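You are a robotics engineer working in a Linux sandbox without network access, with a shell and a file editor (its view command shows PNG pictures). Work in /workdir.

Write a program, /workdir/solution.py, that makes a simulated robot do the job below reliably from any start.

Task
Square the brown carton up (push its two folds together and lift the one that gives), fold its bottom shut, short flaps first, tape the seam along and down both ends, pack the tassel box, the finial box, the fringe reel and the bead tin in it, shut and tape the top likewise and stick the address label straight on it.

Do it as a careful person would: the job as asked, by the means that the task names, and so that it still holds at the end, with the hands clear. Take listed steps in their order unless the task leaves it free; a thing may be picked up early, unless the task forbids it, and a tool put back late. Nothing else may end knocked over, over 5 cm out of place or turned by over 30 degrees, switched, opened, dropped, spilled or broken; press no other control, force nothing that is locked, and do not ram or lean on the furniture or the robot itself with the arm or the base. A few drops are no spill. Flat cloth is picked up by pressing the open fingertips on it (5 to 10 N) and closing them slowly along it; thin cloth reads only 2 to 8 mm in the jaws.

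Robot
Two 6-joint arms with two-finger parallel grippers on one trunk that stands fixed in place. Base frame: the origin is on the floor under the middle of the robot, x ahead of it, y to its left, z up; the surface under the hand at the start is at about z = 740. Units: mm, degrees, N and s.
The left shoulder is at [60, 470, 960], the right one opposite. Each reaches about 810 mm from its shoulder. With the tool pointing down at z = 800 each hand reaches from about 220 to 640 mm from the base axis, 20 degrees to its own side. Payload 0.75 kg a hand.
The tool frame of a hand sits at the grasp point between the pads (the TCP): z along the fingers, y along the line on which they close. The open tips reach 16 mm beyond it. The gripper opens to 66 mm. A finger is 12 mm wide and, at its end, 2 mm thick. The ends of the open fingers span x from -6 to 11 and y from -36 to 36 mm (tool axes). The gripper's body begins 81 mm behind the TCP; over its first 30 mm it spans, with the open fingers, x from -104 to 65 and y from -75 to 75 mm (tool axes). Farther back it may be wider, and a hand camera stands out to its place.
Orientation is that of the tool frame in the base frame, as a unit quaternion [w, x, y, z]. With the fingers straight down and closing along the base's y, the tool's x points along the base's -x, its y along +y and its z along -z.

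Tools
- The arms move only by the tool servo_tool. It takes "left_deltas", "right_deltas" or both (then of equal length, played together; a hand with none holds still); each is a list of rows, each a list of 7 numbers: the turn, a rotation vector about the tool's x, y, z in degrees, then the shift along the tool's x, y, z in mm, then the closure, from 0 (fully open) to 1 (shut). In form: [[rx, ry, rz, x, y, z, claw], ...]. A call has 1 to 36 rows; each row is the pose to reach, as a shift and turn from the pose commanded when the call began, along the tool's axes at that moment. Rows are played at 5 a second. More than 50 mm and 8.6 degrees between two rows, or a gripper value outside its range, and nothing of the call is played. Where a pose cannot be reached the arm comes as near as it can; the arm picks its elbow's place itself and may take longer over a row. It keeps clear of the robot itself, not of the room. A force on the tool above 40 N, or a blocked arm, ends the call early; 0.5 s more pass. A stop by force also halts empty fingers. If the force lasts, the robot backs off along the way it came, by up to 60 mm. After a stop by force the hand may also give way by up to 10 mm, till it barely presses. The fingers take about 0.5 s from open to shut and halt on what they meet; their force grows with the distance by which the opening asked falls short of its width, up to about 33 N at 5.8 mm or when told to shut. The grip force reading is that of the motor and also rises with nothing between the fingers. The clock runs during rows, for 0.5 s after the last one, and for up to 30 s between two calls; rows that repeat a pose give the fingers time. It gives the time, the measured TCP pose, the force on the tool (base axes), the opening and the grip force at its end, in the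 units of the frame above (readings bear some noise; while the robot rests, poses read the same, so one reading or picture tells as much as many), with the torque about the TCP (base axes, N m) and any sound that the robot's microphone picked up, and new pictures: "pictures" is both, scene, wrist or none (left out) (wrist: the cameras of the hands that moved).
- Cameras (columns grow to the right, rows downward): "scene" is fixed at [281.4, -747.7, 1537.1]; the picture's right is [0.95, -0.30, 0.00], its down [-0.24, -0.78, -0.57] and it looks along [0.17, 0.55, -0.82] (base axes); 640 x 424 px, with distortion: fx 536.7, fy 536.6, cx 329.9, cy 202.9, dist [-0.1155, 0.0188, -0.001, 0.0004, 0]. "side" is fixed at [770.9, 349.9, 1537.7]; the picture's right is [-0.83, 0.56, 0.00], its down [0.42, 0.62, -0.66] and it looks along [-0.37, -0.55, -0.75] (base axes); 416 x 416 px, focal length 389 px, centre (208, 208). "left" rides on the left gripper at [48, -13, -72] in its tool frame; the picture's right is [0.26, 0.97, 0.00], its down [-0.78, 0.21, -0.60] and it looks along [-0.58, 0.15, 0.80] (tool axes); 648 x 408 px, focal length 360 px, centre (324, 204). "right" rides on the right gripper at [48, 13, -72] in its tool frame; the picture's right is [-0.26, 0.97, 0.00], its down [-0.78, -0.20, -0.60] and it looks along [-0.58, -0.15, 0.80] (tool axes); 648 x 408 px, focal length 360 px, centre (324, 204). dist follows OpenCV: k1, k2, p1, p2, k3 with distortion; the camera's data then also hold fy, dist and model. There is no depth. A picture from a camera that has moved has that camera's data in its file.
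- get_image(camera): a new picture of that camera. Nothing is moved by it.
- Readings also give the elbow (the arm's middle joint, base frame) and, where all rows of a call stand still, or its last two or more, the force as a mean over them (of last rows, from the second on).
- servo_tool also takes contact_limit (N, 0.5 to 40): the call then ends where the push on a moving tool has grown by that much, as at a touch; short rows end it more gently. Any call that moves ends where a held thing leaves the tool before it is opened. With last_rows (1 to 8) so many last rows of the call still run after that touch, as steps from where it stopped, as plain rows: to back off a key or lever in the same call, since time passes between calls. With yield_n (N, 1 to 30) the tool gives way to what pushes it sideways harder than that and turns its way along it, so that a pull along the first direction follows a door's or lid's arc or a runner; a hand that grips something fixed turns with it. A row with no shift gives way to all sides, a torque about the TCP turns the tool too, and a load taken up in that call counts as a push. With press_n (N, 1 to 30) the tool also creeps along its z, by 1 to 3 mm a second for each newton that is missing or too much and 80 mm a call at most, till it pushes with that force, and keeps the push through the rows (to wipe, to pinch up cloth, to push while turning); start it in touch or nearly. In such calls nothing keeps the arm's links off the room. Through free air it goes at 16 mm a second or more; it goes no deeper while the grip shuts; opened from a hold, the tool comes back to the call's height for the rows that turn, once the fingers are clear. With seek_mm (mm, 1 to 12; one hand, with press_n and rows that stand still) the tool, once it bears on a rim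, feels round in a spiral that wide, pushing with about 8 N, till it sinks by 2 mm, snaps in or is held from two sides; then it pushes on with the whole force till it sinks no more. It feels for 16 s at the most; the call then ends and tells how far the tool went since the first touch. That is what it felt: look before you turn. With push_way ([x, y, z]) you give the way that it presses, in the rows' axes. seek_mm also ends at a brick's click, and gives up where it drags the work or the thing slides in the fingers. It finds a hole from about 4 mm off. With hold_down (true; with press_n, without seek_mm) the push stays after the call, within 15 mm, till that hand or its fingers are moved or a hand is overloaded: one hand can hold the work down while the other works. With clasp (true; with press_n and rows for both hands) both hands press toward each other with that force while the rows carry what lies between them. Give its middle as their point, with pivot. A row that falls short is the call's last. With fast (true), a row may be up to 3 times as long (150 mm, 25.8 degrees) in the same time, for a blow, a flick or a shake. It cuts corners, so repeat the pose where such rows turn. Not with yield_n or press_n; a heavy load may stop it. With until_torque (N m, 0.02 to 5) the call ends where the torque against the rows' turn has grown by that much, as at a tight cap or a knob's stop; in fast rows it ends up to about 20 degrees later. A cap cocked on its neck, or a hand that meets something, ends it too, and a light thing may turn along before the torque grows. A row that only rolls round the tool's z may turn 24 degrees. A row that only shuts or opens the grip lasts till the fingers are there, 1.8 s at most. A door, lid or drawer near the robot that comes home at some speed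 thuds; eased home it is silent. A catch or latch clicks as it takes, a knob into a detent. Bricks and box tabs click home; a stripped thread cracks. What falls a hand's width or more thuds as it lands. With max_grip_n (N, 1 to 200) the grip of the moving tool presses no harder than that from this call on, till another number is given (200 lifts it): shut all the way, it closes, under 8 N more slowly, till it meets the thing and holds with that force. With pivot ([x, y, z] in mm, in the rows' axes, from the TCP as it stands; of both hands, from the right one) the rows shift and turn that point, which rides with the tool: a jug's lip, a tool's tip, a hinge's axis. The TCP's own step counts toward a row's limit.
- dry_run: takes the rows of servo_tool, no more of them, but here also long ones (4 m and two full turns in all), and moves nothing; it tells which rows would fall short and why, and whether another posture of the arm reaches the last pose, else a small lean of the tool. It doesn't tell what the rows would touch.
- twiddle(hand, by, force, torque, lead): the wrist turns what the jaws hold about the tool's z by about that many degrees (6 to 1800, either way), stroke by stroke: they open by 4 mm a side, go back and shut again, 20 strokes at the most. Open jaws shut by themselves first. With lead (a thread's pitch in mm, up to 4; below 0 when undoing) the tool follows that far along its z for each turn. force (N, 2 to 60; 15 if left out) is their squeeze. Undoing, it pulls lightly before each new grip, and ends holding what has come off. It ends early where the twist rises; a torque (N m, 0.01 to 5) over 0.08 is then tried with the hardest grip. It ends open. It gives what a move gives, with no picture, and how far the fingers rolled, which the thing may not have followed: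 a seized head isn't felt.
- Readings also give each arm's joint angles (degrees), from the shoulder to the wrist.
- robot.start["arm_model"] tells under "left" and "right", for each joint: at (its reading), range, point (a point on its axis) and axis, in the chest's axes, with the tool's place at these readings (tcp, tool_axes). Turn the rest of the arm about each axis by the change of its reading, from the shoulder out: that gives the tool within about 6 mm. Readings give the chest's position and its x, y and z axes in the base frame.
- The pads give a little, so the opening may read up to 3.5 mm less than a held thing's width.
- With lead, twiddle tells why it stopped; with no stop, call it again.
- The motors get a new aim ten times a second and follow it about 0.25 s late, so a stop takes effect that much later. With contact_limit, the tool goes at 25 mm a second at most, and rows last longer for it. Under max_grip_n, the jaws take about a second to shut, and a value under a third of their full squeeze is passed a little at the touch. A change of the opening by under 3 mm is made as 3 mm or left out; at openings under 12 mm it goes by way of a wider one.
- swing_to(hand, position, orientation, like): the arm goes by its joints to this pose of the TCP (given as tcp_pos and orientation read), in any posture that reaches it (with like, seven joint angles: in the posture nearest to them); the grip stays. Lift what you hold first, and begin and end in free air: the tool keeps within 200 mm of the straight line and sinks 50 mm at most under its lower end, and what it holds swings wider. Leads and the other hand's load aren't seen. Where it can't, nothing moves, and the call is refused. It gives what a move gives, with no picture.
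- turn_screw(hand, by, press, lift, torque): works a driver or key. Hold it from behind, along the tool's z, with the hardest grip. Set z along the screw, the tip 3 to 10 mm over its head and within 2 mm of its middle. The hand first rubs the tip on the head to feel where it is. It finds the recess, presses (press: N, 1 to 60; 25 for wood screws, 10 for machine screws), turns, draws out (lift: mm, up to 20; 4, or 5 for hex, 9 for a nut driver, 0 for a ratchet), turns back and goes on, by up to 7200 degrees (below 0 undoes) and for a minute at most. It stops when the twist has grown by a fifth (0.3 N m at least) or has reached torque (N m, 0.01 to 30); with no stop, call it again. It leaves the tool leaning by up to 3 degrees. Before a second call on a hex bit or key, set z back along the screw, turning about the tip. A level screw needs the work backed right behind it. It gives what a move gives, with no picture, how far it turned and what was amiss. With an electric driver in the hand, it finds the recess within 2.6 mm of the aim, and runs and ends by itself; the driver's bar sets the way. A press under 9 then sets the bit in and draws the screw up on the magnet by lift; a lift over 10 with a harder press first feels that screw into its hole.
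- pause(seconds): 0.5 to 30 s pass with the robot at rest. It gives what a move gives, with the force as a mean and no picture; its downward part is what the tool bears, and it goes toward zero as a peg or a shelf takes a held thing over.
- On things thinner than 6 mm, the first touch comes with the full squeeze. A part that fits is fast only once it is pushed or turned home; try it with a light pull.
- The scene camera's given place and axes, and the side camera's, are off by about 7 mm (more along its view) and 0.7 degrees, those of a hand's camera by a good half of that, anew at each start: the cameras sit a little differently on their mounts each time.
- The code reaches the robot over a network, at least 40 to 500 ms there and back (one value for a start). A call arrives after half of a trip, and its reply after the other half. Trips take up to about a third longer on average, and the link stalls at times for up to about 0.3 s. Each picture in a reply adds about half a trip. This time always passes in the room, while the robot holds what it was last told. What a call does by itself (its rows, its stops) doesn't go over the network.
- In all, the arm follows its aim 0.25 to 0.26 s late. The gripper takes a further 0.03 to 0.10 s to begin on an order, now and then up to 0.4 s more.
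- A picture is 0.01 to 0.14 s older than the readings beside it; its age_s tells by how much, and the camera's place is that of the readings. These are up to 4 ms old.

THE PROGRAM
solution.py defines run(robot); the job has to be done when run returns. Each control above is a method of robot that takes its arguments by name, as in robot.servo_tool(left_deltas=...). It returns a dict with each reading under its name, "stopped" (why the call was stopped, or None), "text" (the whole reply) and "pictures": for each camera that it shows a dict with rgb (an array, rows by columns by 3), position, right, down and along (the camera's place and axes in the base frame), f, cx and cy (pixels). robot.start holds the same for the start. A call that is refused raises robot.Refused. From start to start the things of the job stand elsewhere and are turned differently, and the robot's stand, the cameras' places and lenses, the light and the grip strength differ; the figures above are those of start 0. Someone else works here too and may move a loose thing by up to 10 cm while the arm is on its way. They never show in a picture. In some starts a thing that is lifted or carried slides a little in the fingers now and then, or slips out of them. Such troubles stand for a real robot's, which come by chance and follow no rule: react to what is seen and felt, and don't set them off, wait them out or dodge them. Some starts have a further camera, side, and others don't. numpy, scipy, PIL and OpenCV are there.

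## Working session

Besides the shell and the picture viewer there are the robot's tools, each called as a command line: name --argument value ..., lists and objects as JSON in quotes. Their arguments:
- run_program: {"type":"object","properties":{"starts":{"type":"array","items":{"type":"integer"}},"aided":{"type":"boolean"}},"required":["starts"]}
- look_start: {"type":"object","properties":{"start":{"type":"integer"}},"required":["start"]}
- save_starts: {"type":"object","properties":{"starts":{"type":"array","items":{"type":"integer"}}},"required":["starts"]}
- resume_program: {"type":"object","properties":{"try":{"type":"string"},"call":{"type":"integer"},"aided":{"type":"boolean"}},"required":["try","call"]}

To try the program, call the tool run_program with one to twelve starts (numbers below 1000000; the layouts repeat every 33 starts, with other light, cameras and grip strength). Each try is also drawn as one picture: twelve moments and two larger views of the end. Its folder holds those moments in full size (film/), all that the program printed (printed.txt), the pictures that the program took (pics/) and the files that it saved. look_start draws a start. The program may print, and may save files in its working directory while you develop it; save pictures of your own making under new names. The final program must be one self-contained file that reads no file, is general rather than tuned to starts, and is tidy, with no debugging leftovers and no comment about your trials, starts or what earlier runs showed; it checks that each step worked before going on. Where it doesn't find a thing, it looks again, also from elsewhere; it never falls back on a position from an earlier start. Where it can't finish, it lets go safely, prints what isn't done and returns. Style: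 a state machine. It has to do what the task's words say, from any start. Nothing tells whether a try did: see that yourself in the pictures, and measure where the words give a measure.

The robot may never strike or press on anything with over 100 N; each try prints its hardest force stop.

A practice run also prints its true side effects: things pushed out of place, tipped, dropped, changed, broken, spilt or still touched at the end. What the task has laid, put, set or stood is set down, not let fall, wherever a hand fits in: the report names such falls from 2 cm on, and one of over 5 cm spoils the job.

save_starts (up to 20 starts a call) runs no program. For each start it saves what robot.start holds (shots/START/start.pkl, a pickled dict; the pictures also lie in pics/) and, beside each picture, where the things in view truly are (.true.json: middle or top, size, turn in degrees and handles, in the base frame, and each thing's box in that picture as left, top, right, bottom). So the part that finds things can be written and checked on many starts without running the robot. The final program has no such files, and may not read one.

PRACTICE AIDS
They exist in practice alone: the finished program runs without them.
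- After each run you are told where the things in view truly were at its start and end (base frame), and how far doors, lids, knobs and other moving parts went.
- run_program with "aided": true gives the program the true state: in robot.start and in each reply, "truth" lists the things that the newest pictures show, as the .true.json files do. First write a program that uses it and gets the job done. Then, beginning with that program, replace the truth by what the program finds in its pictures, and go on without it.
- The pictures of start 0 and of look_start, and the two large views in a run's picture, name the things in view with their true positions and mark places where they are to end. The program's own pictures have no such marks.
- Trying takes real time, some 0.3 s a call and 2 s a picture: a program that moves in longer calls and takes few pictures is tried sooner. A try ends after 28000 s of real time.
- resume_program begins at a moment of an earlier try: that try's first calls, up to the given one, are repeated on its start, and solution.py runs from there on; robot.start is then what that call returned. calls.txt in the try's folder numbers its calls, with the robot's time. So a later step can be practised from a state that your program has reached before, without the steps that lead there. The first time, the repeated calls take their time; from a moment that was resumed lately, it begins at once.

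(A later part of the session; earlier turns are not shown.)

run_program --starts '[18,1,4,6,7,9,20,21]' --aided true

```text
start 18: the program ran to its end; ended at 33 s after 23 calls; force stops 0; side effects: none; picture: runs/054_start18/film.png
truly, at the start (base frame, mm): brown carton middle [435.0, -115.0, 742.0], turned -90.0 degrees; tassel box middle [305.0, 103.0, 755.0], turned 164.0 degrees; brown carton inside top [390.0, -115.0, 828.0], turned -90.0 degrees; finial box middle [437.0, 223.0, 757.0], turned -154.0 degrees; fringe reel middle [431.0, 52.0, 759.0], turned 13.0 degrees; bead tin middle [343.0, 252.0, 757.0], turned -142.0 degrees; address label middle [540.0, 130.0, 815.0], turned -90.0 degrees; brown carton front bottom flap middle [341.0, -115.0, 742.0], turned to 0.0 degrees (shut 90.0, open 0.0); brown carton left wall middle [435.0, -80.0, 749.0], turned to 2.0 degrees (shut 90.0, open 0.0); brown carton left bottom flap middle [345.0, -80.0, 749.0], turned to 0.0 degrees (shut 90.0, open 0.0); brown carton back wall middle [435.0, -285.0, 752.0], turned to 178.0 degrees (shut 90.0, open 0.0); brown carton back bottom flap middle [341.0, -285.0, 752.0], turned to 0.0 degrees (shut 90.0, open 0.0); brown carton left top flap middle [525.0, -80.0, 749.0], turned to 0.0 degrees (shut 90.0, open 0.0); brown carton front top flap middle [529.0, -115.0, 742.0], turned to 0.0 degrees (shut 90.0, open 0.0); brown carton back top flap middle [529.0, -285.0, 752.0], turned to 0.0 degrees (shut 90.0, open 0.0); label feeder middle [566.0, 130.0, 777.0], turned -90.0 degrees
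truly, at the end (base frame, mm): brown carton middle [435.0, -115.0, 742.0], turned -90.0 degrees; tassel box middle [305.0, 103.0, 755.0], turned 164.0 degrees; brown carton inside top [390.0, -115.0, 828.0], turned -90.0 degrees; finial box middle [437.0, 223.0, 757.0], turned -154.0 degrees; fringe reel middle [431.0, 52.0, 759.0], turned 13.0 degrees; bead tin middle [343.0, 252.0, 757.0], turned -142.0 degrees; address label middle [540.0, 130.0, 815.0], turned -90.0 degrees; brown carton front bottom flap middle [341.0, -115.0, 742.0], turned to 0.0 degrees (shut 90.0, open 0.0); brown carton left bottom flap middle [345.0, -80.0, 749.0], turned to 0.0 degrees (shut 90.0, open 0.0); brown carton back bottom flap middle [341.0, -285.0, 752.0], turned to 0.0 degrees (shut 90.0, open 0.0); brown carton left wall middle [435.0, -80.0, 749.0], turned to 2.0 degrees (shut 90.0, open 0.0); brown carton back wall middle [435.0, -285.0, 752.0], turned to 178.0 degrees (shut 90.0, open 0.0); label feeder middle [566.0, 130.0, 777.0], turned -90.0 degrees; brown carton front top flap middle [529.0, -115.0, 742.0], turned to 0.0 degrees (shut 90.0, open 0.0); brown carton left top flap middle [525.0, -80.0, 749.0], turned to 0.0 degrees (shut 90.0, open 0.0); brown carton back top flap middle [529.0, -285.0, 752.0], turned to 0.0 degrees (shut 90.0, open 0.0)
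truly, parts that move: brown carton front bottom flap turns from 90 (shut) to 0 (open) degrees: 0 at the start, 0 to 0 on the way, 0 at the end; brown carton left wall turns from 90 (shut) to 0 (open) degrees: 2 at the start, 2 to 2 on the way, 2 at the end; brown carton left bottom flap turns from 90 (shut) to 0 (open) degrees: 0 at the start, 0 to 0 on the way, 0 at the end; brown carton back wall turns from 90 (shut) to 0 (open) degrees: 178 at the start, 178 to 178 on the way, 178 at the end; brown carton back bottom flap turns from 90 (shut) to 0 (open) degrees: 0 at the start, 0 to 0 on the way, 0 at the end; brown carton left top flap turns from 90 (shut) to 0 (open) degrees: 0 at the start, 0 to 0 on the way, 0 at the end; brown carton front top flap turns from 90 (shut) to 0 (open) degrees: 0 at the start, 0 to 0 on the way, 0 at the end; brown carton back top flap turns from 90 (shut) to 0 (open) degrees: 0 at the start, 0 to 0 on the way, 0 at the end
[3]  l tip [ 299.   195.  1207.1] err [-2.5 -0.5 -0.3] [-0.1 -0.3 -0.3] F [ 1.2 -2.5 -3.2] gap 66.0 j [ 27  -4  72  40 102  56]
[3]  r tip [ 443.9 -494.5 1199.1] err [ 0.2 -0.2 -1.2] [-0.2  0.2  0. ] F [-0.9  0.8 -6.6] gap 66.0 j [-23   9  56  40 114  97]
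[6]  l tip [ 299.3  233.1 1163.7] err [-1.2  1.3  2.3] [-0.3 -0.2  0.1] F [0.  1.1 2.9] gap 66.0 j [ 29  -4  75  26 107  56]
[6]  r tip [ 362.9 -241.3 1204.8] err [ 0.9 -0.4  0.2] [ 0.  -0.3 -0. ] F [7.9 2.  7.6] gap 66.0 j [22 -5 71 28 95 75]
[9]  l tip [431.7 -20.  924.7] err [-1.8  0.4  1.1] [ 0.1 -0.1 -0.2] F [-14.9  13.6  -2. ] gap 66.0 j [44 49 41 27 79 29]
[9]  r tip [ 478.3 -332.8 1088.2] err [-0.2 -0.4 -5.3] [ 0.2  0.7 -0.1] F [-10.1   1.5  -2.1] gap 66.0 j [ -5  22  72  58 105  73]
[12]  l tip [466.9 112.9 931. ] err [ 0.2 -0.1 -2.5] [ 0.2  0.2 -0.1] F [13.8 -5.4 -3.6] gap 66.0 j [21 40 73 62 81 58]
[12]  r tip [ 417.  -354.1  943. ] err [-2.   0.8 -1.4] [ 0.1 -0.1 -0. ] F [ 8.  -1.7  0.2] gap 66.0 j [ -1  -9 134  61  40  54]
[15]  l tip [290.5 238.4 955.6] err [ 1.5 -0.2  1.1] [-0.3  0.1  0.1] F [ 4.7 -6.   0. ] gap 66.0 j [ 56 -27 148 -50  21 -19]
[15]  r tip [ 473.7 -167.8  917.4] err [ 0.  -0.5  1.7] [ 0.3 -0.1 -0. ] F [-17.7 -13.3  -4.2] gap 66.0 j [ 36  52  33  -1 111 -65]
[18]  l tip [377.4  61.2 953.2] err [0.9 0.4 0.1] [ 0.1 -0.   0. ] F [-3.9 12.4 -1.5] gap 66.0 j [  70   28   80  -48   74 -100]
[18]  r tip [ 298.4 -535.   962.1] err [-0.3  1.4  1. ] [-0.2 -0.2  0.4] F [ 7.3 -4.9  0.5] gap 66.0 j [-38   3 114  27  98 -94]
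[21]  l tip [440.5 248.7 944.4] err [-1.6 -0.3 -1.5] [ 0.1  0.2 -0.3] F [10.2 -4.5 -0.1] gap 66.0 j [  15   10  105   39   58 -112]
[21]  r tip [ 312.5 -162.8  914.4] err [-1.4  1.4 -1.1] [0.1 0.2 0.3] F [ -4.8 -10.4  -0.5] gap 66.0 j [ 66  29  83 -28  96  18]
0 ['stopped', 'text', 'taken', 'truth', 'pictures']

start 1: the program ran to its end; ended at 33 s after 23 calls; force stops 0; side effects: none; picture: runs/054_start1/film.png
truly, at the start (base frame, mm): brown carton middle [485.0, -115.0, 742.0], turned -90.0 degrees; tassel box middle [329.0, 63.0, 755.0], turned 105.0 degrees; brown carton inside top [440.0, -115.0, 828.0], turned -90.0 degrees; finial box middle [423.0, 146.0, 757.0], turned -171.0 degrees; fringe reel middle [537.0, 74.0, 759.0], turned 151.0 degrees; bead tin middle [382.0, 258.0, 757.0], turned -120.0 degrees; address label middle [531.0, 193.0, 815.0], turned -78.0 degrees; brown carton left bottom flap middle [395.0, -80.0, 749.0], turned to 0.0 degrees (shut 90.0, open 0.0); brown carton front bottom flap middle [391.0, -115.0, 742.0], turned to 0.0 degrees (shut 90.0, open 0.0); brown carton back bottom flap middle [391.0, -285.0, 752.0], turned to 0.0 degrees (shut 90.0, open 0.0); brown carton left wall middle [485.0, -80.0, 749.0], turned to 2.0 degrees (shut 90.0, open 0.0); brown carton right bottom flap middle [395.0, -320.0, 745.0], turned to -0.0 degrees (shut 90.0, open 0.0); brown carton back wall middle [485.0, -285.0, 752.0], turned to 178.0 degrees (shut 90.0, open 0.0); brown carton right wall middle [485.0, -320.0, 745.0], turned to 2.0 degrees (shut 90.0, open 0.0); brown carton left top flap middle [575.0, -80.0, 749.0], turned to 0.0 degrees (shut 90.0, open 0.0); brown carton front top flap middle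 [579.0, -115.0, 742.0], turned to 0.0 degrees (shut 90.0, open 0.0)
truly, at the end (base frame, mm): brown carton middle [485.0, -115.0, 742.0], turned -90.0 degrees; tassel box middle [329.0, 63.0, 755.0], turned 105.0 degrees; brown carton inside top [440.0, -115.0, 828.0], turned -90.0 degrees; finial box middle [423.0, 146.0, 757.0], turned -171.0 degrees; fringe reel middle [537.0, 74.0, 759.0], turned 151.0 degrees; bead tin middle [382.0, 258.0, 757.0], turned -120.0 degrees; address label middle [531.0, 193.0, 815.0], turned -78.0 degrees; brown carton front bottom flap middle [391.0, -115.0, 742.0], turned to 0.0 degrees (shut 90.0, open 0.0); brown carton left bottom flap middle [395.0, -80.0, 749.0], turned to 0.0 degrees (shut 90.0, open 0.0); label feeder middle [556.0, 198.0, 777.0], turned -78.0 degrees; brown carton back bottom flap middle [391.0, -285.0, 752.0], turned to 0.0 degrees (shut 90.0, open 0.0); brown carton left wall middle [485.0, -80.0, 749.0], turned to 2.0 degrees (shut 90.0, open 0.0); brown carton right bottom flap middle [395.0, -320.0, 745.0], turned to -0.0 degrees (shut 90.0, open 0.0); brown carton back wall middle [485.0, -285.0, 752.0], turned to 178.0 degrees (shut 90.0, open 0.0); brown carton right wall middle [485.0, -320.0, 745.0], turned to 2.0 degrees (shut 90.0, open 0.0); brown carton left top flap middle [575.0, -80.0, 749.0], turned to 0.0 degrees (shut 90.0, open 0.0)
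truly, parts that move: brown carton left bottom flap turns from 90 (shut) to 0 (open) degrees: 0 at the start, 0 to 0 on the way, 0 at the end; brown carton front bottom flap turns from 90 (shut) to 0 (open) degrees: 0 at the start, 0 to 0 on the way, 0 at the end; brown carton back bottom flap turns from 90 (shut) to 0 (open) degrees: 0 at the start, 0 to 0 on the way, 0 at the end; brown carton left wall turns from 90 (shut) to 0 (open) degrees: 2 at the start, 2 to 2 on the way, 2 at the end; brown carton right bottom flap turns from 90 (shut) to 0 (open) degrees: -0 at the start, -0 to -0 on the way, -0 at the end; brown carton back wall turns from 90 (shut) to 0 (open) degrees: 178 at the start, 178 to 178 on the way, 178 at the end; brown carton right wall turns from 90 (shut) to 0 (open) degrees: 2 at the start, 2 to 2 on the way, 2 at the end; brown carton left top flap turns from 90 (shut) to 0 (open) degrees: 0 at the start, 0 to 0 on the way, 0 at the end
[3]  l tip [ 301.6  194.3 1206.8] err [ 0.3 -1.2 -0.6] [ 0.2  0.1 -0.3] F [-0.1  0.1 -5.3] gap 66.0 j [ 27  -3  71  40 102  56]
[3]  r tip [ 444.5 -494.1 1203.8] err [0.8 0.2 3.4] [-0.  0.  0.] F [-3.   0.4 -6.6] gap 66.0 j [-23   9  55  40 114  98]
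[6]  l tip [ 300.9  232.6 1161.8] err [0.4 0.8 0.4] [-0.1 -0.   0.1] F [ 3.3 -1.5  5. ] gap 66.0 j [ 29  -3  75  26 107  56]
[6]  r tip [ 361.4 -240.5 1205.6] err [-0.6  0.3  1. ] [ 0.2 -0.2  0.1] F [7.8 2.9 7.7] gap 66.0 j [22 -5 71 28 95 75]
[9]  l tip [432.6 -20.5 926.9] err [-0.8 -0.1  3.3] [-0.1  0.  -0. ] F [-14.2  14.4  -2.4] gap 66.0 j [44 49 40 28 80 29]
[9]  r tip [ 478.8 -332.  1092.3] err [ 0.3  0.4 -1.2] [ 0.1 -0.1 -0.1] F [-0.1  1.3  2.2] gap 66.0 j [ -5  22  72  58 105  73]
[12]  l tip [467.2 114.2 931.7] err [ 0.5  1.2 -1.9] [0.  0.3 0. ] F [14.1 -4.2 -2.2] gap 66.0 j [21 40 73 62 81 58]
[12]  r tip [ 420.2 -355.1  945.7] err [ 1.2 -0.2  1.3] [-0.1 -0.4 -0. ] F [ 9.1 -1.  -0.9] gap 66.0 j [ -1  -8 133  61  41  54]
[15]  l tip [289.  238.2 954.7] err [-0.  -0.4  0.2] [-0.  -0.1 -0. ] F [ 5.7 -4.8  1.5] gap 66.0 j [ 56 -27 148 -51  21 -18]
[15]  r tip [ 474.  -168.   916.7] err [ 0.4 -0.7  1. ] [0.2 0.1 0.1] F [-17.7 -13.8  -4.8] gap 66.0 j [ 36  52  32  -1 112 -65]
[18]  l tip [376.3  60.7 953. ] err [-0.3  0.  -0.1] [-0.2 -0.  -0.2] F [-3.4 12.8  0.4] gap 66.0 j [ 70  28  80 -48  74 -99]
[18]  r tip [ 300.1 -536.3  961.2] err [1.3 0.1 0.2] [-0.3 -0.2  0.1] F [ 7.9 -5.6 -0.4] gap 66.0 j [-38   4 114  27  98 -94]
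[21]  l tip [441.3 249.5 944.8] err [-0.8  0.5 -1.2] [-0.1  0.1 -0.1] F [10.5 -3.9 -1.2] gap 66.0 j [  15   10  105   39   58 -112]
[21]  r tip [ 311.2 -165.7  917.6] err [-2.7 -1.5  2.1] [0.1 0.2 0.1] F [ -4.5 -10.4  -0.3] gap 66.0 j [ 66  28  84 -28  96  18]
0 ['stopped', 'text', 'taken', 'truth', 'pictures']

start 4: the program ran to its end; ended at 31 s after 23 calls; force stops 0; side effects: none; picture: runs/054_start4/film.png
truly, at the start (base frame, mm): brown carton middle [484.0, -269.0, 742.0], turned -79.0 degrees; tassel box middle [321.0, -124.0, 755.0], turned -1.0 degrees; brown carton inside top [440.0, -277.0, 828.0], turned -79.0 degrees; finial box middle [307.0, 62.0, 757.0], turned 97.0 degrees; fringe reel middle [505.0, 170.0, 759.0], turned -1.0 degrees; bead tin middle [411.0, 60.0, 757.0], turned 74.0 degrees; address label middle [515.0, 11.0, 815.0], turned -87.0 degrees; brown carton left bottom flap middle [389.0, -251.0, 749.0], turned to 0.0 degrees (shut 90.0, open 0.0); brown carton front bottom flap middle [391.0, -286.0, 742.0], turned to 0.0 degrees (shut 90.0, open 0.0); brown carton left wall middle [477.0, -235.0, 749.0], turned to 2.0 degrees (shut 90.0, open 0.0); brown carton back bottom flap middle [422.0, -453.0, 752.0], turned to 0.0 degrees (shut 90.0, open 0.0); brown carton back wall middle [515.0, -436.0, 752.0], turned to 178.0 degrees (shut 90.0, open 0.0); brown carton left top flap middle [566.0, -218.0, 749.0], turned to 0.0 degrees (shut 90.0, open 0.0); brown carton front top flap middle [576.0, -252.0, 742.0], turned to 0.0 degrees (shut 90.0, open 0.0); brown carton right bottom flap middle [433.0, -487.0, 745.0], turned to -0.0 degrees (shut 90.0, open 0.0); brown carton right wall middle [521.0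, -471.0, 745.0], turned to 2.0 degrees (shut 90.0, open 0.0)
truly, at the end (base frame, mm): brown carton middle [484.0, -269.0, 742.0], turned -79.0 degrees; tassel box middle [321.0, -124.0, 755.0], turned -1.0 degrees; brown carton inside top [440.0, -277.0, 828.0], turned -79.0 degrees; finial box middle [307.0, 62.0, 757.0], turned 97.0 degrees; fringe reel middle [505.0, 170.0, 759.0], turned -1.0 degrees; bead tin middle [411.0, 60.0, 757.0], turned 74.0 degrees; address label middle [515.0, 11.0, 815.0], turned -87.0 degrees; brown carton left bottom flap middle [389.0, -251.0, 749.0], turned to 0.0 degrees (shut 90.0, open 0.0); brown carton front bottom flap middle [391.0, -286.0, 742.0], turned to 0.0 degrees (shut 90.0, open 0.0); brown carton left wall middle [477.0, -235.0, 749.0], turned to 2.0 degrees (shut 90.0, open 0.0); brown carton left top flap middle [566.0, -218.0, 749.0], turned to 0.0 degrees (shut 90.0, open 0.0); label feeder middle [541.0, 13.0, 777.0], turned -87.0 degrees; brown carton front top flap middle [576.0, -252.0, 742.0], turned to 0.0 degrees (shut 90.0, open 0.0); brown carton back bottom flap middle [422.0, -453.0, 752.0], turned to 0.0 degrees (shut 90.0, open 0.0); brown carton back wall middle [515.0, -436.0, 752.0], turned to 178.0 degrees (shut 90.0, open 0.0); brown carton right bottom flap middle [433.0, -487.0, 745.0], turned to -0.0 degrees (shut 90.0, open 0.0)
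truly, parts that move: brown carton left bottom flap turns from 90 (shut) to 0 (open) degrees: 0 at the start, 0 to 0 on the way, 0 at the end; brown carton front bottom flap turns from 90 (shut) to 0 (open) degrees: 0 at the start, 0 to 0 on the way, 0 at the end; brown carton left wall turns from 90 (shut) to 0 (open) degrees: 2 at the start, 2 to 2 on the way, 2 at the end; brown carton back bottom flap turns from 90 (shut) to 0 (open) degrees: 0 at the start, 0 to 0 on the way, 0 at the end; brown carton back wall turns from 90 (shut) to 0 (open) degrees: 178 at the start, 178 to 178 on the way, 178 at the end; brown carton left top flap turns from 90 (shut) to 0 (open) degrees: 0 at the start, 0 to 0 on the way, 0 at the end; brown carton front top flap turns from 90 (shut) to 0 (open) degrees: 0 at the start, 0 to 0 on the way, 0 at the end; brown carton right bottom flap turns from 90 (shut) to 0 (open) degrees: -0 at the start, -0 to -0 on the way, -0 at the end
[3]  l tip [ 300.9  195.3 1208.6] err [-0.5 -0.2  1.2] [-0.  -0.3 -0.4] F [ 7.4 -5.4  5.8] gap 65.9 j [ 27  -3  71  40 102  56]
[3]  r tip [ 445.3 -495.2 1198.9] err [ 1.6 -0.9 -1.4] [-0.   0.   0.1] F [-5.8  3.3 -6.5] gap 65.9 j [-23   9  56  40 114  97]
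[6]  l tip [ 300.1  233.6 1163.2] err [-0.5  1.7  1.9] [-0.1 -0.3 -0.1] F [-0.4  0.   0.8] gap 65.9 j [ 29  -4  75  26 107  56]
[6]  r tip [ 363.  -241.7 1205.2] err [ 1.  -0.8  0.7] [ 0.1  0.1 -0.1] F [9.1 2.2 8.1] gap 65.9 j [22 -5 71 28 96 75]
[9]  l tip [431.7 -21.5 924.9] err [-1.8 -1.   1.4] [-0.1 -0.2 -0.2] F [-8.1  7.8 -0.7] gap 65.9 j [44 49 40 27 79 29]
[9]  r tip [ 477.9 -332.6 1091.4] err [-0.5 -0.2 -2.2] [ 0.3  0.6 -0. ] F [-10.1   1.7  -2.8] gap 65.9 j [ -5  22  72  58 105  73]
[12]  l tip [468.1 113.4 930.2] err [ 1.4  0.3 -3.3] [ 0.2  0.1 -0.1] F [12.7 -4.9 -3. ] gap 65.9 j [21 40 72 62 81 58]
[12]  r tip [ 420.1 -355.6  945.3] err [ 1.1 -0.7  0.9] [ 0.3  0.  -0.1] F [ 8.1 -1.2 -0.1] gap 65.9 j [ -2  -8 133  61  41  54]
[15]  l tip [289.9 239.  955.5] err [0.8 0.3 1. ] [-0.  -0.4  0.1] F [ 4.1 -4.   0.8] gap 65.9 j [ 56 -28 148 -52  21 -18]
[15]  r tip [ 473.8 -166.3  917.1] err [0.1 1.  1.4] [ 0.1 -0.2  0. ] F [-17.4 -12.2  -2.3] gap 65.9 j [ 37  52  32  -1 112 -64]
[18]  l tip [377.   61.3 954.7] err [0.4 0.6 1.6] [-0.4 -0.1 -0.2] F [-3.8 12.2  0. ] gap 65.9 j [ 70  28  80 -48  74 -99]
[18]  r tip [ 299.9 -536.   962.3] err [1.1 0.4 1.2] [ 0.1 -0.2 -0.1] F [ 7.8 -5.3 -1.1] gap 65.9 j [-38   4 114  27  98 -94]
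[21]  l tip [442.5 249.5 945.9] err [ 0.4  0.4 -0.1] [-0.   0.1 -0. ] F [ 9.4 -2.8 -0.5] gap 65.9 j [  15   10  105   39   59 -112]
[21]  r tip [ 313.  -162.5  915.6] err [-1.   1.7  0. ] [ 0.  -0.1  0.5] F [ -4.1 -10.1   0.6] gap 65.9 j [ 66  29  83 -29  96  18]
0 ['stopped', 'text', 'taken', 'truth', 'pictures']

start 6: the program ran to its end; ended at 36 s after 23 calls; force stops 0; side effects: none; picture: runs/054_start6/film.png
truly, at the start (base frame, mm): brown carton middle [409.0, -126.0, 742.0], turned -73.0 degrees; tassel box middle [350.0, 70.0, 755.0], turned -109.0 degrees; brown carton inside top [366.0, -139.0, 828.0], turned -73.0 degrees; finial box middle [370.0, 190.0, 757.0], turned -118.0 degrees; fringe reel middle [504.0, 56.0, 759.0], turned 79.0 degrees; bead tin middle [479.0, 147.0, 757.0], turned 157.0 degrees; address label middle [617.0, 153.0, 815.0], turned -56.0 degrees; brown carton back bottom flap middle [369.0, -316.0, 752.0], turned to 0.0 degrees (shut 90.0, open 0.0); brown carton front bottom flap middle [319.0, -154.0, 742.0], turned to 0.0 degrees (shut 90.0, open 0.0); brown carton left bottom flap middle [312.0, -119.0, 749.0], turned to 0.0 degrees (shut 90.0, open 0.0); brown carton back wall middle [459.0, -289.0, 752.0], turned to 178.0 degrees (shut 90.0, open 0.0); brown carton left wall middle [398.0, -93.0, 749.0], turned to 2.0 degrees (shut 90.0, open 0.0); brown carton back top flap middle [549.0, -261.0, 752.0], turned to 0.0 degrees (shut 90.0, open 0.0); brown carton front top flap middle [498.0, -98.0, 742.0], turned to 0.0 degrees (shut 90.0, open 0.0); brown carton left top flap middle [484.0, -66.0, 749.0], turned to 0.0 degrees (shut 90.0, open 0.0); leaflet middle [752.0, -176.0, 873.0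], turned -96.0 degrees
truly, at the end (base frame, mm): brown carton middle [409.0, -126.0, 742.0], turned -73.0 degrees; tassel box middle [350.0, 70.0, 755.0], turned -109.0 degrees; brown carton inside top [366.0, -139.0, 828.0], turned -73.0 degrees; finial box middle [370.0, 190.0, 757.0], turned -118.0 degrees; fringe reel middle [504.0, 56.0, 759.0], turned 79.0 degrees; bead tin middle [479.0, 147.0, 757.0], turned 157.0 degrees; address label middle [617.0, 153.0, 815.0], turned -56.0 degrees; brown carton left bottom flap middle [312.0, -119.0, 749.0], turned to 0.0 degrees (shut 90.0, open 0.0); brown carton front bottom flap middle [319.0, -154.0, 742.0], turned to 0.0 degrees (shut 90.0, open 0.0); brown carton left wall middle [398.0, -93.0, 749.0], turned to 2.0 degrees (shut 90.0, open 0.0); brown carton back bottom flap middle [369.0, -316.0, 752.0], turned to 0.0 degrees (shut 90.0, open 0.0); brown carton back wall middle [459.0, -289.0, 752.0], turned to 178.0 degrees (shut 90.0, open 0.0); brown carton left top flap middle [484.0, -66.0, 749.0], turned to 0.0 degrees (shut 90.0, open 0.0); brown carton front top flap middle [498.0, -98.0, 742.0], turned to 0.0 degrees (shut 90.0, open 0.0); label feeder middle [638.0, 167.0, 777.0], turned -56.0 degrees; brown carton back top flap middle [549.0, -261.0, 752.0], turned to 0.0 degrees (shut 90.0, open 0.0)
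truly, parts that move: brown carton back bottom flap turns from 90 (shut) to 0 (open) degrees: 0 at the start, 0 to 0 on the way, 0 at the end; brown carton front bottom flap turns from 90 (shut) to 0 (open) degrees: 0 at the start, 0 to 0 on the way, 0 at the end; brown carton left bottom flap turns from 90 (shut) to 0 (open) degrees: 0 at the start, 0 to 0 on the way, 0 at the end; brown carton back wall turns from 90 (shut) to 0 (open) degrees: 178 at the start, 178 to 178 on the way, 178 at the end; brown carton left wall turns from 90 (shut) to 0 (open) degrees: 2 at the start, 2 to 2 on the way, 2 at the end; brown carton back top flap turns from 90 (shut) to 0 (open) degrees: 0 at the start, 0 to 0 on the way, 0 at the end; brown carton front top flap turns from 90 (shut) to 0 (open) degrees: 0 at the start, 0 to 0 on the way, 0 at the end; brown carton left top flap turns from 90 (shut) to 0 (open) degrees: 0 at the start, 0 to 0 on the way, 0 at the end
[3]  l tip [ 301.1  194.9 1206.7] err [-0.4 -0.6 -0.8] [ 0.1 -0.2  0. ] F [ 6.2 -4.3  5.3] gap 65.9 j [ 27  -4  72  40 102  56]
[3]  r tip [ 444.6 -495.1 1199.3] err [ 0.8 -0.8 -1. ] [ 0.1 -0.  -0.1] F [-10.2   4.   -9.1] gap 65.9 j [-23   9  56  40 113  97]
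[6]  l tip [ 299.9  233.  1164.2] err [-0.6  1.1  2.9] [-0.2 -0.4 -0.1] F [-1.   0.7  1.6] gap 65.9 j [ 29  -4  75  26 107  56]
[6]  r tip [ 361.4 -241.3 1206. ] err [-0.5 -0.4  1.5] [0.  0.  0.1] F [9.1 3.4 8.2] gap 65.9 j [22 -5 71 28 96 75]
[9]  l tip [431.4 -23.  925.9] err [-2.  -2.7  2.3] [ 0.  -0.  -0.3] F [-14.3  12.9  -2.1] gap 65.9 j [44 50 39 27 80 29]
[9]  r tip [ 478.1 -333.7 1090.8] err [-0.4 -1.3 -2.7] [ 0.1  0.5 -0. ] F [-9.5  0.8 -2.2] gap 65.9 j [ -6  22  72  58 105  73]
[12]  l tip [466.8 113.9 930.4] err [ 0.1  0.9 -3.2] [ 0.2  0.1 -0.1] F [13.8 -5.  -3.4] gap 65.9 j [21 40 73 62 81 58]
[12]  r tip [ 419.4 -353.3  947.2] err [0.5 1.6 2.8] [0.1 0.  0.2] F [ 8.1 -0.1 -1. ] gap 65.9 j [ -1  -9 133  60  41  55]
[15]  l tip [288.7 239.1 956.2] err [-0.3  0.5  1.8] [-0.1  0.2  0.1] F [ 5.3 -5.6  0.7] gap 65.9 j [ 56 -28 148 -49  22 -20]
[15]  r tip [ 474.1 -166.1  917.4] err [0.4 1.2 1.6] [ 0.1 -0.1  0.2] F [-16.3 -12.7  -3. ] gap 65.9 j [ 37  53  31  -1 112 -65]
[18]  l tip [375.8  60.9 953. ] err [-0.8  0.1 -0.1] [ 0.  -0.1 -0.1] F [-3.3 11.2 -0.6] gap 65.9 j [ 70  28  80 -48  74 -99]
[18]  r tip [ 298.2 -535.8  961.3] err [-0.6  0.5  0.2] [-0.  -0.1  0.2] F [ 6.5 -4.5  0.4] gap 65.9 j [-38   4 114  27  98 -94]
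[21]  l tip [442.7 248.8 944. ] err [ 0.6 -0.3 -1.9] [-0.   0.1 -0.1] F [ 9.4 -2.3 -0.6] gap 65.9 j [  15   10  105   39   58 -112]
[21]  r tip [ 314.3 -161.9  916.7] err [0.3 2.2 1.2] [ 0.1 -0.2  0.4] F [-3.8 -6.8  1.3] gap 65.9 j [ 66  29  83 -29  96  18]
0 ['stopped', 'text', 'taken', 'truth', 'pictures']

start 7: the program ran to its end; ended at 32 s after 23 calls; force stops 0; side effects: none; picture: runs/054_start7/film.png
truly, at the start (base frame, mm): brown carton middle [461.0, -154.0, 742.0], turned -98.0 degrees; tassel box middle [345.0, 42.0, 755.0], turned 170.0 degrees; brown carton inside top [416.0, -148.0, 828.0], turned -98.0 degrees; finial box middle [318.0, 248.0, 757.0], turned 74.0 degrees; fringe reel middle [439.0, 51.0, 759.0], turned 179.0 degrees; bead tin middle [434.0, 249.0, 757.0], turned -46.0 degrees; address label middle [546.0, 135.0, 815.0], turned -65.0 degrees; brown carton front bottom flap middle [368.0, -142.0, 742.0], turned to 0.0 degrees (shut 90.0, open 0.0); brown carton left bottom flap middle [376.0, -107.0, 749.0], turned to 0.0 degrees (shut 90.0, open 0.0); brown carton back bottom flap middle [345.0, -310.0, 752.0], turned to 0.0 degrees (shut 90.0, open 0.0); brown carton left wall middle [465.0, -119.0, 749.0], turned to 2.0 degrees (shut 90.0, open 0.0); brown carton back wall middle [438.0, -323.0, 752.0], turned to 178.0 degrees (shut 90.0, open 0.0); brown carton front top flap middle [554.0, -167.0, 742.0], turned to 0.0 degrees (shut 90.0, open 0.0); brown carton left top flap middle [555.0, -132.0, 749.0], turned to 0.0 degrees (shut 90.0, open 0.0); brown carton back top flap middle [531.0, -335.0, 752.0], turned to 0.0 degrees (shut 90.0, open 0.0); red tape gun middle [485.0, -524.0, 769.0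], turned -4.0 degrees
truly, at the end (base frame, mm): brown carton middle [461.0, -154.0, 742.0], turned -98.0 degrees; tassel box middle [345.0, 42.0, 755.0], turned 170.0 degrees; brown carton inside top [416.0, -148.0, 828.0], turned -98.0 degrees; finial box middle [318.0, 248.0, 757.0], turned 74.0 degrees; fringe reel middle [439.0, 51.0, 759.0], turned 179.0 degrees; bead tin middle [434.0, 249.0, 757.0], turned -46.0 degrees; address label middle [546.0, 135.0, 815.0], turned -65.0 degrees; brown carton front bottom flap middle [368.0, -142.0, 742.0], turned to 0.0 degrees (shut 90.0, open 0.0); brown carton left bottom flap middle [376.0, -107.0, 749.0], turned to 0.0 degrees (shut 90.0, open 0.0); brown carton back bottom flap middle [345.0, -310.0, 752.0], turned to 0.0 degrees (shut 90.0, open 0.0); brown carton left wall middle [465.0, -119.0, 749.0], turned to 2.0 degrees (shut 90.0, open 0.0); label feeder middle [570.0, 146.0, 777.0], turned -65.0 degrees; brown carton back wall middle [438.0, -323.0, 752.0], turned to 178.0 degrees (shut 90.0, open 0.0); brown carton left top flap middle [555.0, -132.0, 749.0], turned to 0.0 degrees (shut 90.0, open 0.0); brown carton front top flap middle [554.0, -167.0, 742.0], turned to 0.0 degrees (shut 90.0, open 0.0); brown carton back top flap middle [531.0, -335.0, 752.0], turned to 0.0 degrees (shut 90.0, open 0.0)
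truly, parts that move: brown carton front bottom flap turns from 90 (shut) to 0 (open) degrees: 0 at the start, 0 to 0 on the way, 0 at the end; brown carton left bottom flap turns from 90 (shut) to 0 (open) degrees: 0 at the start, 0 to 0 on the way, 0 at the end; brown carton back bottom flap turns from 90 (shut) to 0 (open) degrees: 0 at the start, 0 to 0 on the way, 0 at the end; brown carton left wall turns from 90 (shut) to 0 (open) degrees: 2 at the start, 2 to 2 on the way, 2 at the end; brown carton back wall turns from 90 (shut) to 0 (open) degrees: 178 at the start, 178 to 178 on the way, 178 at the end; brown carton front top flap turns from 90 (shut) to 0 (open) degrees: 0 at the start, 0 to 0 on the way, 0 at the end; brown carton left top flap turns from 90 (shut) to 0 (open) degrees: 0 at the start, 0 to 0 on the way, 0 at the end; brown carton back top flap turns from 90 (shut) to 0 (open) degrees: 0 at the start, 0 to 0 on the way, 0 at the end
[3]  l tip [ 301.8  195.4 1205. ] err [ 0.6 -0.2 -2.4] [ 0.4  0.6 -0.4] F [-0.5 -0.9 -4.5] gap 66.0 j [ 27  -3  71  40 102  56]
[3]  r tip [ 444.3 -495.1 1200.3] err [ 0.5 -0.8 -0. ] [ 0.1 -0.   0.2] F [ 0.8  0.1 -4.4] gap 66.0 j [-23   9  56  40 114  97]
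[6]  l tip [ 300.5  232.2 1163.3] err [-0.   0.4  2. ] [-0.3 -0.4 -0.2] F [ 2.3 -0.1  3.8] gap 66.0 j [ 29  -3  75  26 107  56]
[6]  r tip [ 360.4 -240.9 1203.8] err [-1.5 -0.1 -0.7] [0.2 0.1 0.1] F [8.  2.5 8. ] gap 66.0 j [22 -6 72 28 95 75]
[9]  l tip [431.7 -18.6 924.4] err [-1.8  1.9  0.8] [-0.3 -0.1 -0.2] F [-13.4  12.6  -1.9] gap 66.0 j [44 48 42 28 78 28]
[9]  r tip [ 478.2 -330.9 1093.4] err [-0.3  1.5 -0. ] [-0.1  0.   0.1] F [0.2 0.1 4.2] gap 66.0 j [ -5  22  71  58 105  73]
[12]  l tip [468.2 112.5 930.9] err [ 1.5 -0.5 -2.7] [0.3 0.2 0.2] F [12.7 -5.2 -3.5] gap 66.0 j [21 40 72 62 81 58]
[12]  r tip [ 418.6 -355.8  943. ] err [-0.4 -0.9 -1.4] [-0.  -0.2  0.2] F [ 8.  -1.2 -1.1] gap 66.0 j [ -2  -8 134  61  41  53]
[15]  l tip [289.6 237.8 956.9] err [ 0.6 -0.8  2.3] [ 0.1 -0.4  0.1] F [ 5.6 -4.5  1.4] gap 66.0 j [ 56 -28 148 -51  22 -18]
[15]  r tip [ 474.5 -166.5  917. ] err [0.8 0.8 1.3] [0.1 0.  0. ] F [-15.6 -11.6  -3.3] gap 66.0 j [ 37  53  31  -1 112 -65]
[18]  l tip [376.1  60.  953.8] err [-0.5 -0.7  0.7] [ 0.  -0.1 -0. ] F [-4.1 11.  -1.2] gap 66.0 j [ 70  28  80 -48  74 -99]
[18]  r tip [ 298.7 -535.2  962.6] err [0.  1.2 1.5] [-0.1  0.2  0.4] F [ 7.5 -4.5 -0.5] gap 66.0 j [-38   4 114  27  98 -94]
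[21]  l tip [444.3 248.6 944.8] err [ 2.1 -0.5 -1.1] [ 0.2 -0.   0.1] F [ 8.4 -3.3 -0.2] gap 66.0 j [  15   10  104   38   58 -111]
[21]  r tip [ 314.6 -161.5  915.7] err [0.6 2.7 0.2] [0.1 0.  0.2] F [-4.9 -9.7  0.7] gap 66.0 j [ 65  29  83 -29  96  18]
0 ['stopped', 'text', 'taken', 'truth', 'pictures']

start 9: the program ran to its end; ended at 37 s after 23 calls; force stops 0; side effects: none; picture: runs/054_start9/film.png
truly, at the start (base frame, mm): brown carton middle [554.0, -282.0, 742.0], turned -81.0 degrees; tassel box middle [414.0, -39.0, 755.0], turned 142.0 degrees; brown carton inside top [510.0, -288.0, 828.0], turned -81.0 degrees; finial box middle [413.0, 156.0, 757.0], turned -126.0 degrees; fringe reel middle [323.0, 133.0, 759.0], turned -106.0 degrees; bead tin middle [548.0, 14.0, 757.0], turned 92.0 degrees; address label middle [629.0, -56.0, 815.0], turned -92.0 degrees; brown carton left bottom flap middle [460.0, -260.0, 749.0], turned to 0.0 degrees (shut 90.0, open 0.0); brown carton front bottom flap middle [462.0, -296.0, 742.0], turned to 0.0 degrees (shut 90.0, open 0.0); brown carton back bottom flap middle [487.0, -464.0, 752.0], turned to 0.0 degrees (shut 90.0, open 0.0); brown carton left wall middle [549.0, -247.0, 749.0], turned to 2.0 degrees (shut 90.0, open 0.0); brown carton right bottom flap middle [497.0, -498.0, 745.0], turned to -0.0 degrees (shut 90.0, open 0.0); brown carton back wall middle [580.0, -449.0, 752.0], turned to 178.0 degrees (shut 90.0, open 0.0); brown carton right wall middle [585.0, -484.0, 745.0], turned to 2.0 degrees (shut 90.0, open 0.0); brown carton left top flap middle [638.0, -233.0, 749.0], turned to 0.0 degrees (shut 90.0, open 0.0); brown carton front top flap middle [647.0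, -267.0, 742.0], turned to 0.0 degrees (shut 90.0, open 0.0)
truly, at the end (base frame, mm): brown carton middle [554.0, -282.0, 742.0], turned -81.0 degrees; tassel box middle [414.0, -39.0, 755.0], turned 142.0 degrees; brown carton inside top [510.0, -288.0, 828.0], turned -81.0 degrees; finial box middle [413.0, 156.0, 757.0], turned -126.0 degrees; fringe reel middle [323.0, 133.0, 759.0], turned -106.0 degrees; bead tin middle [548.0, 14.0, 757.0], turned 92.0 degrees; address label middle [629.0, -56.0, 815.0], turned -92.0 degrees; brown carton left bottom flap middle [460.0, -260.0, 749.0], turned to 0.0 degrees (shut 90.0, open 0.0); brown carton front bottom flap middle [462.0, -296.0, 742.0], turned to 0.0 degrees (shut 90.0, open 0.0); brown carton left wall middle [549.0, -247.0, 749.0], turned to 2.0 degrees (shut 90.0, open 0.0); brown carton left top flap middle [638.0, -233.0, 749.0], turned to 0.0 degrees (shut 90.0, open 0.0); label feeder middle [655.0, -57.0, 777.0], turned -92.0 degrees; brown carton back bottom flap middle [487.0, -464.0, 752.0], turned to 0.0 degrees (shut 90.0, open 0.0); brown carton front top flap middle [647.0, -267.0, 742.0], turned to 0.0 degrees (shut 90.0, open 0.0); brown carton right bottom flap middle [497.0, -498.0, 745.0], turned to -0.0 degrees (shut 90.0, open 0.0); brown carton back wall middle [580.0, -449.0, 752.0], turned to 178.0 degrees (shut 90.0, open 0.0)
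truly, parts that move: brown carton left bottom flap turns from 90 (shut) to 0 (open) degrees: 0 at the start, 0 to 0 on the way, 0 at the end; brown carton front bottom flap turns from 90 (shut) to 0 (open) degrees: 0 at the start, 0 to 0 on the way, 0 at the end; brown carton back bottom flap turns from 90 (shut) to 0 (open) degrees: 0 at the start, 0 to 0 on the way, 0 at the end; brown carton left wall turns from 90 (shut) to 0 (open) degrees: 2 at the start, 2 to 2 on the way, 2 at the end; brown carton right bottom flap turns from 90 (shut) to 0 (open) degrees: -0 at the start, -0 to -0 on the way, -0 at the end; brown carton back wall turns from 90 (shut) to 0 (open) degrees: 178 at the start, 178 to 178 on the way, 178 at the end; brown carton right wall turns from 90 (shut) to 0 (open) degrees: 2 at the start, 2 to 2 on the way, 2 at the end; brown carton left top flap turns from 90 (shut) to 0 (open) degrees: 0 at the start, 0 to 0 on the way, 0 at the end
[3]  l tip [ 301.5  195.5 1207.3] err [ 0.1  0.1 -0.2] [-0.2  0.  -0. ] F [ 8.3 -5.7  6.1] gap 66.0 j [ 27  -4  72  40 102  56]
[3]  r tip [ 444.8 -494.1 1200. ] err [ 1.   0.2 -0.3] [-0.  -0.2  0. ] F [-10.4   5.2  -9.2] gap 66.0 j [-23   9  56  40 113  97]
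[6]  l tip [ 299.7  232.4 1163.7] err [-0.9  0.6  2.4] [-0.1 -0.3 -0.1] F [-0.8  1.2  1.4] gap 66.0 j [ 29  -4  75  26 107  56]
[6]  r tip [ 362.6 -241.5 1204.5] err [ 0.7 -0.6 -0. ] [ 0.   0.2 -0. ] F [8.3 0.8 6.4] gap 66.0 j [22 -5 71 28 96 75]
[9]  l tip [431.3 -21.8 925.7] err [-2.1 -1.4  2.1] [-0.   0.  -0.1] F [-14.8  13.2  -2.4] gap 66.0 j [44 49 40 28 80 29]
[9]  r tip [ 477.8 -332.5 1092.1] err [-0.7 -0.2 -1.4] [ 0.2  0.1 -0.1] F [-3.5  1.3  0.9] gap 66.0 j [ -5  21  72  58 105  73]
[12]  l tip [467.3 113.4 931.5] err [ 0.6  0.4 -2.1] [0.1 0.2 0.1] F [12.2 -4.1 -2.9] gap 66.0 j [21 40 73 62 81 58]
[12]  r tip [ 420.2 -356.6  945.2] err [ 1.2 -1.6  0.9] [ 0.   0.1 -0.3] F [ 8.2 -1.9 -0.5] gap 66.0 j [ -2  -8 133  60  41  54]
[15]  l tip [289.1 238.6 955.1] err [ 0.  -0.1  0.6] [ 0.2 -0.4 -0.2] F [ 6.  -4.1  1.2] gap 66.0 j [ 56 -28 148 -51  21 -19]
[15]  r tip [ 474.2 -167.2  917.2] err [0.5 0.2 1.5] [ 0.1 -0.1  0. ] F [-16.5 -13.5  -3.6] gap 66.0 j [ 37  53  32  -1 112 -65]
[18]  l tip [376.3  60.7 952.7] err [-0.3 -0.1 -0.4] [ 0.   0.1 -0.2] F [-3.8 13.1 -1.2] gap 66.0 j [  70   28   80  -48   74 -100]
[18]  r tip [ 299.5 -535.4  961.2] err [0.7 0.9 0.1] [ 0.1 -0.2  0.4] F [ 7.5 -5.  -0.1] gap 66.0 j [-38   4 114  27  98 -94]
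[21]  l tip [443.3 250.2 945.1] err [ 1.1  1.1 -0.8] [0.  0.2 0.2] F [11.2 -3.2  0. ] gap 66.0 j [  15   10  105   39   59 -111]
[21]  r tip [ 313.7 -163.5  916.9] err [-0.3  0.7  1.4] [ 0.2 -0.1  0. ] F [-2.2 -7.5 -0.1] gap 66.0 j [ 65  28  83 -29  96  19]
0 ['stopped', 'text', 'taken', 'truth', 'pictures']

start 20: the program ran to its end; ended at 41 s after 23 calls; force stops 0; side effects: none; picture: runs/054_start20/film.png
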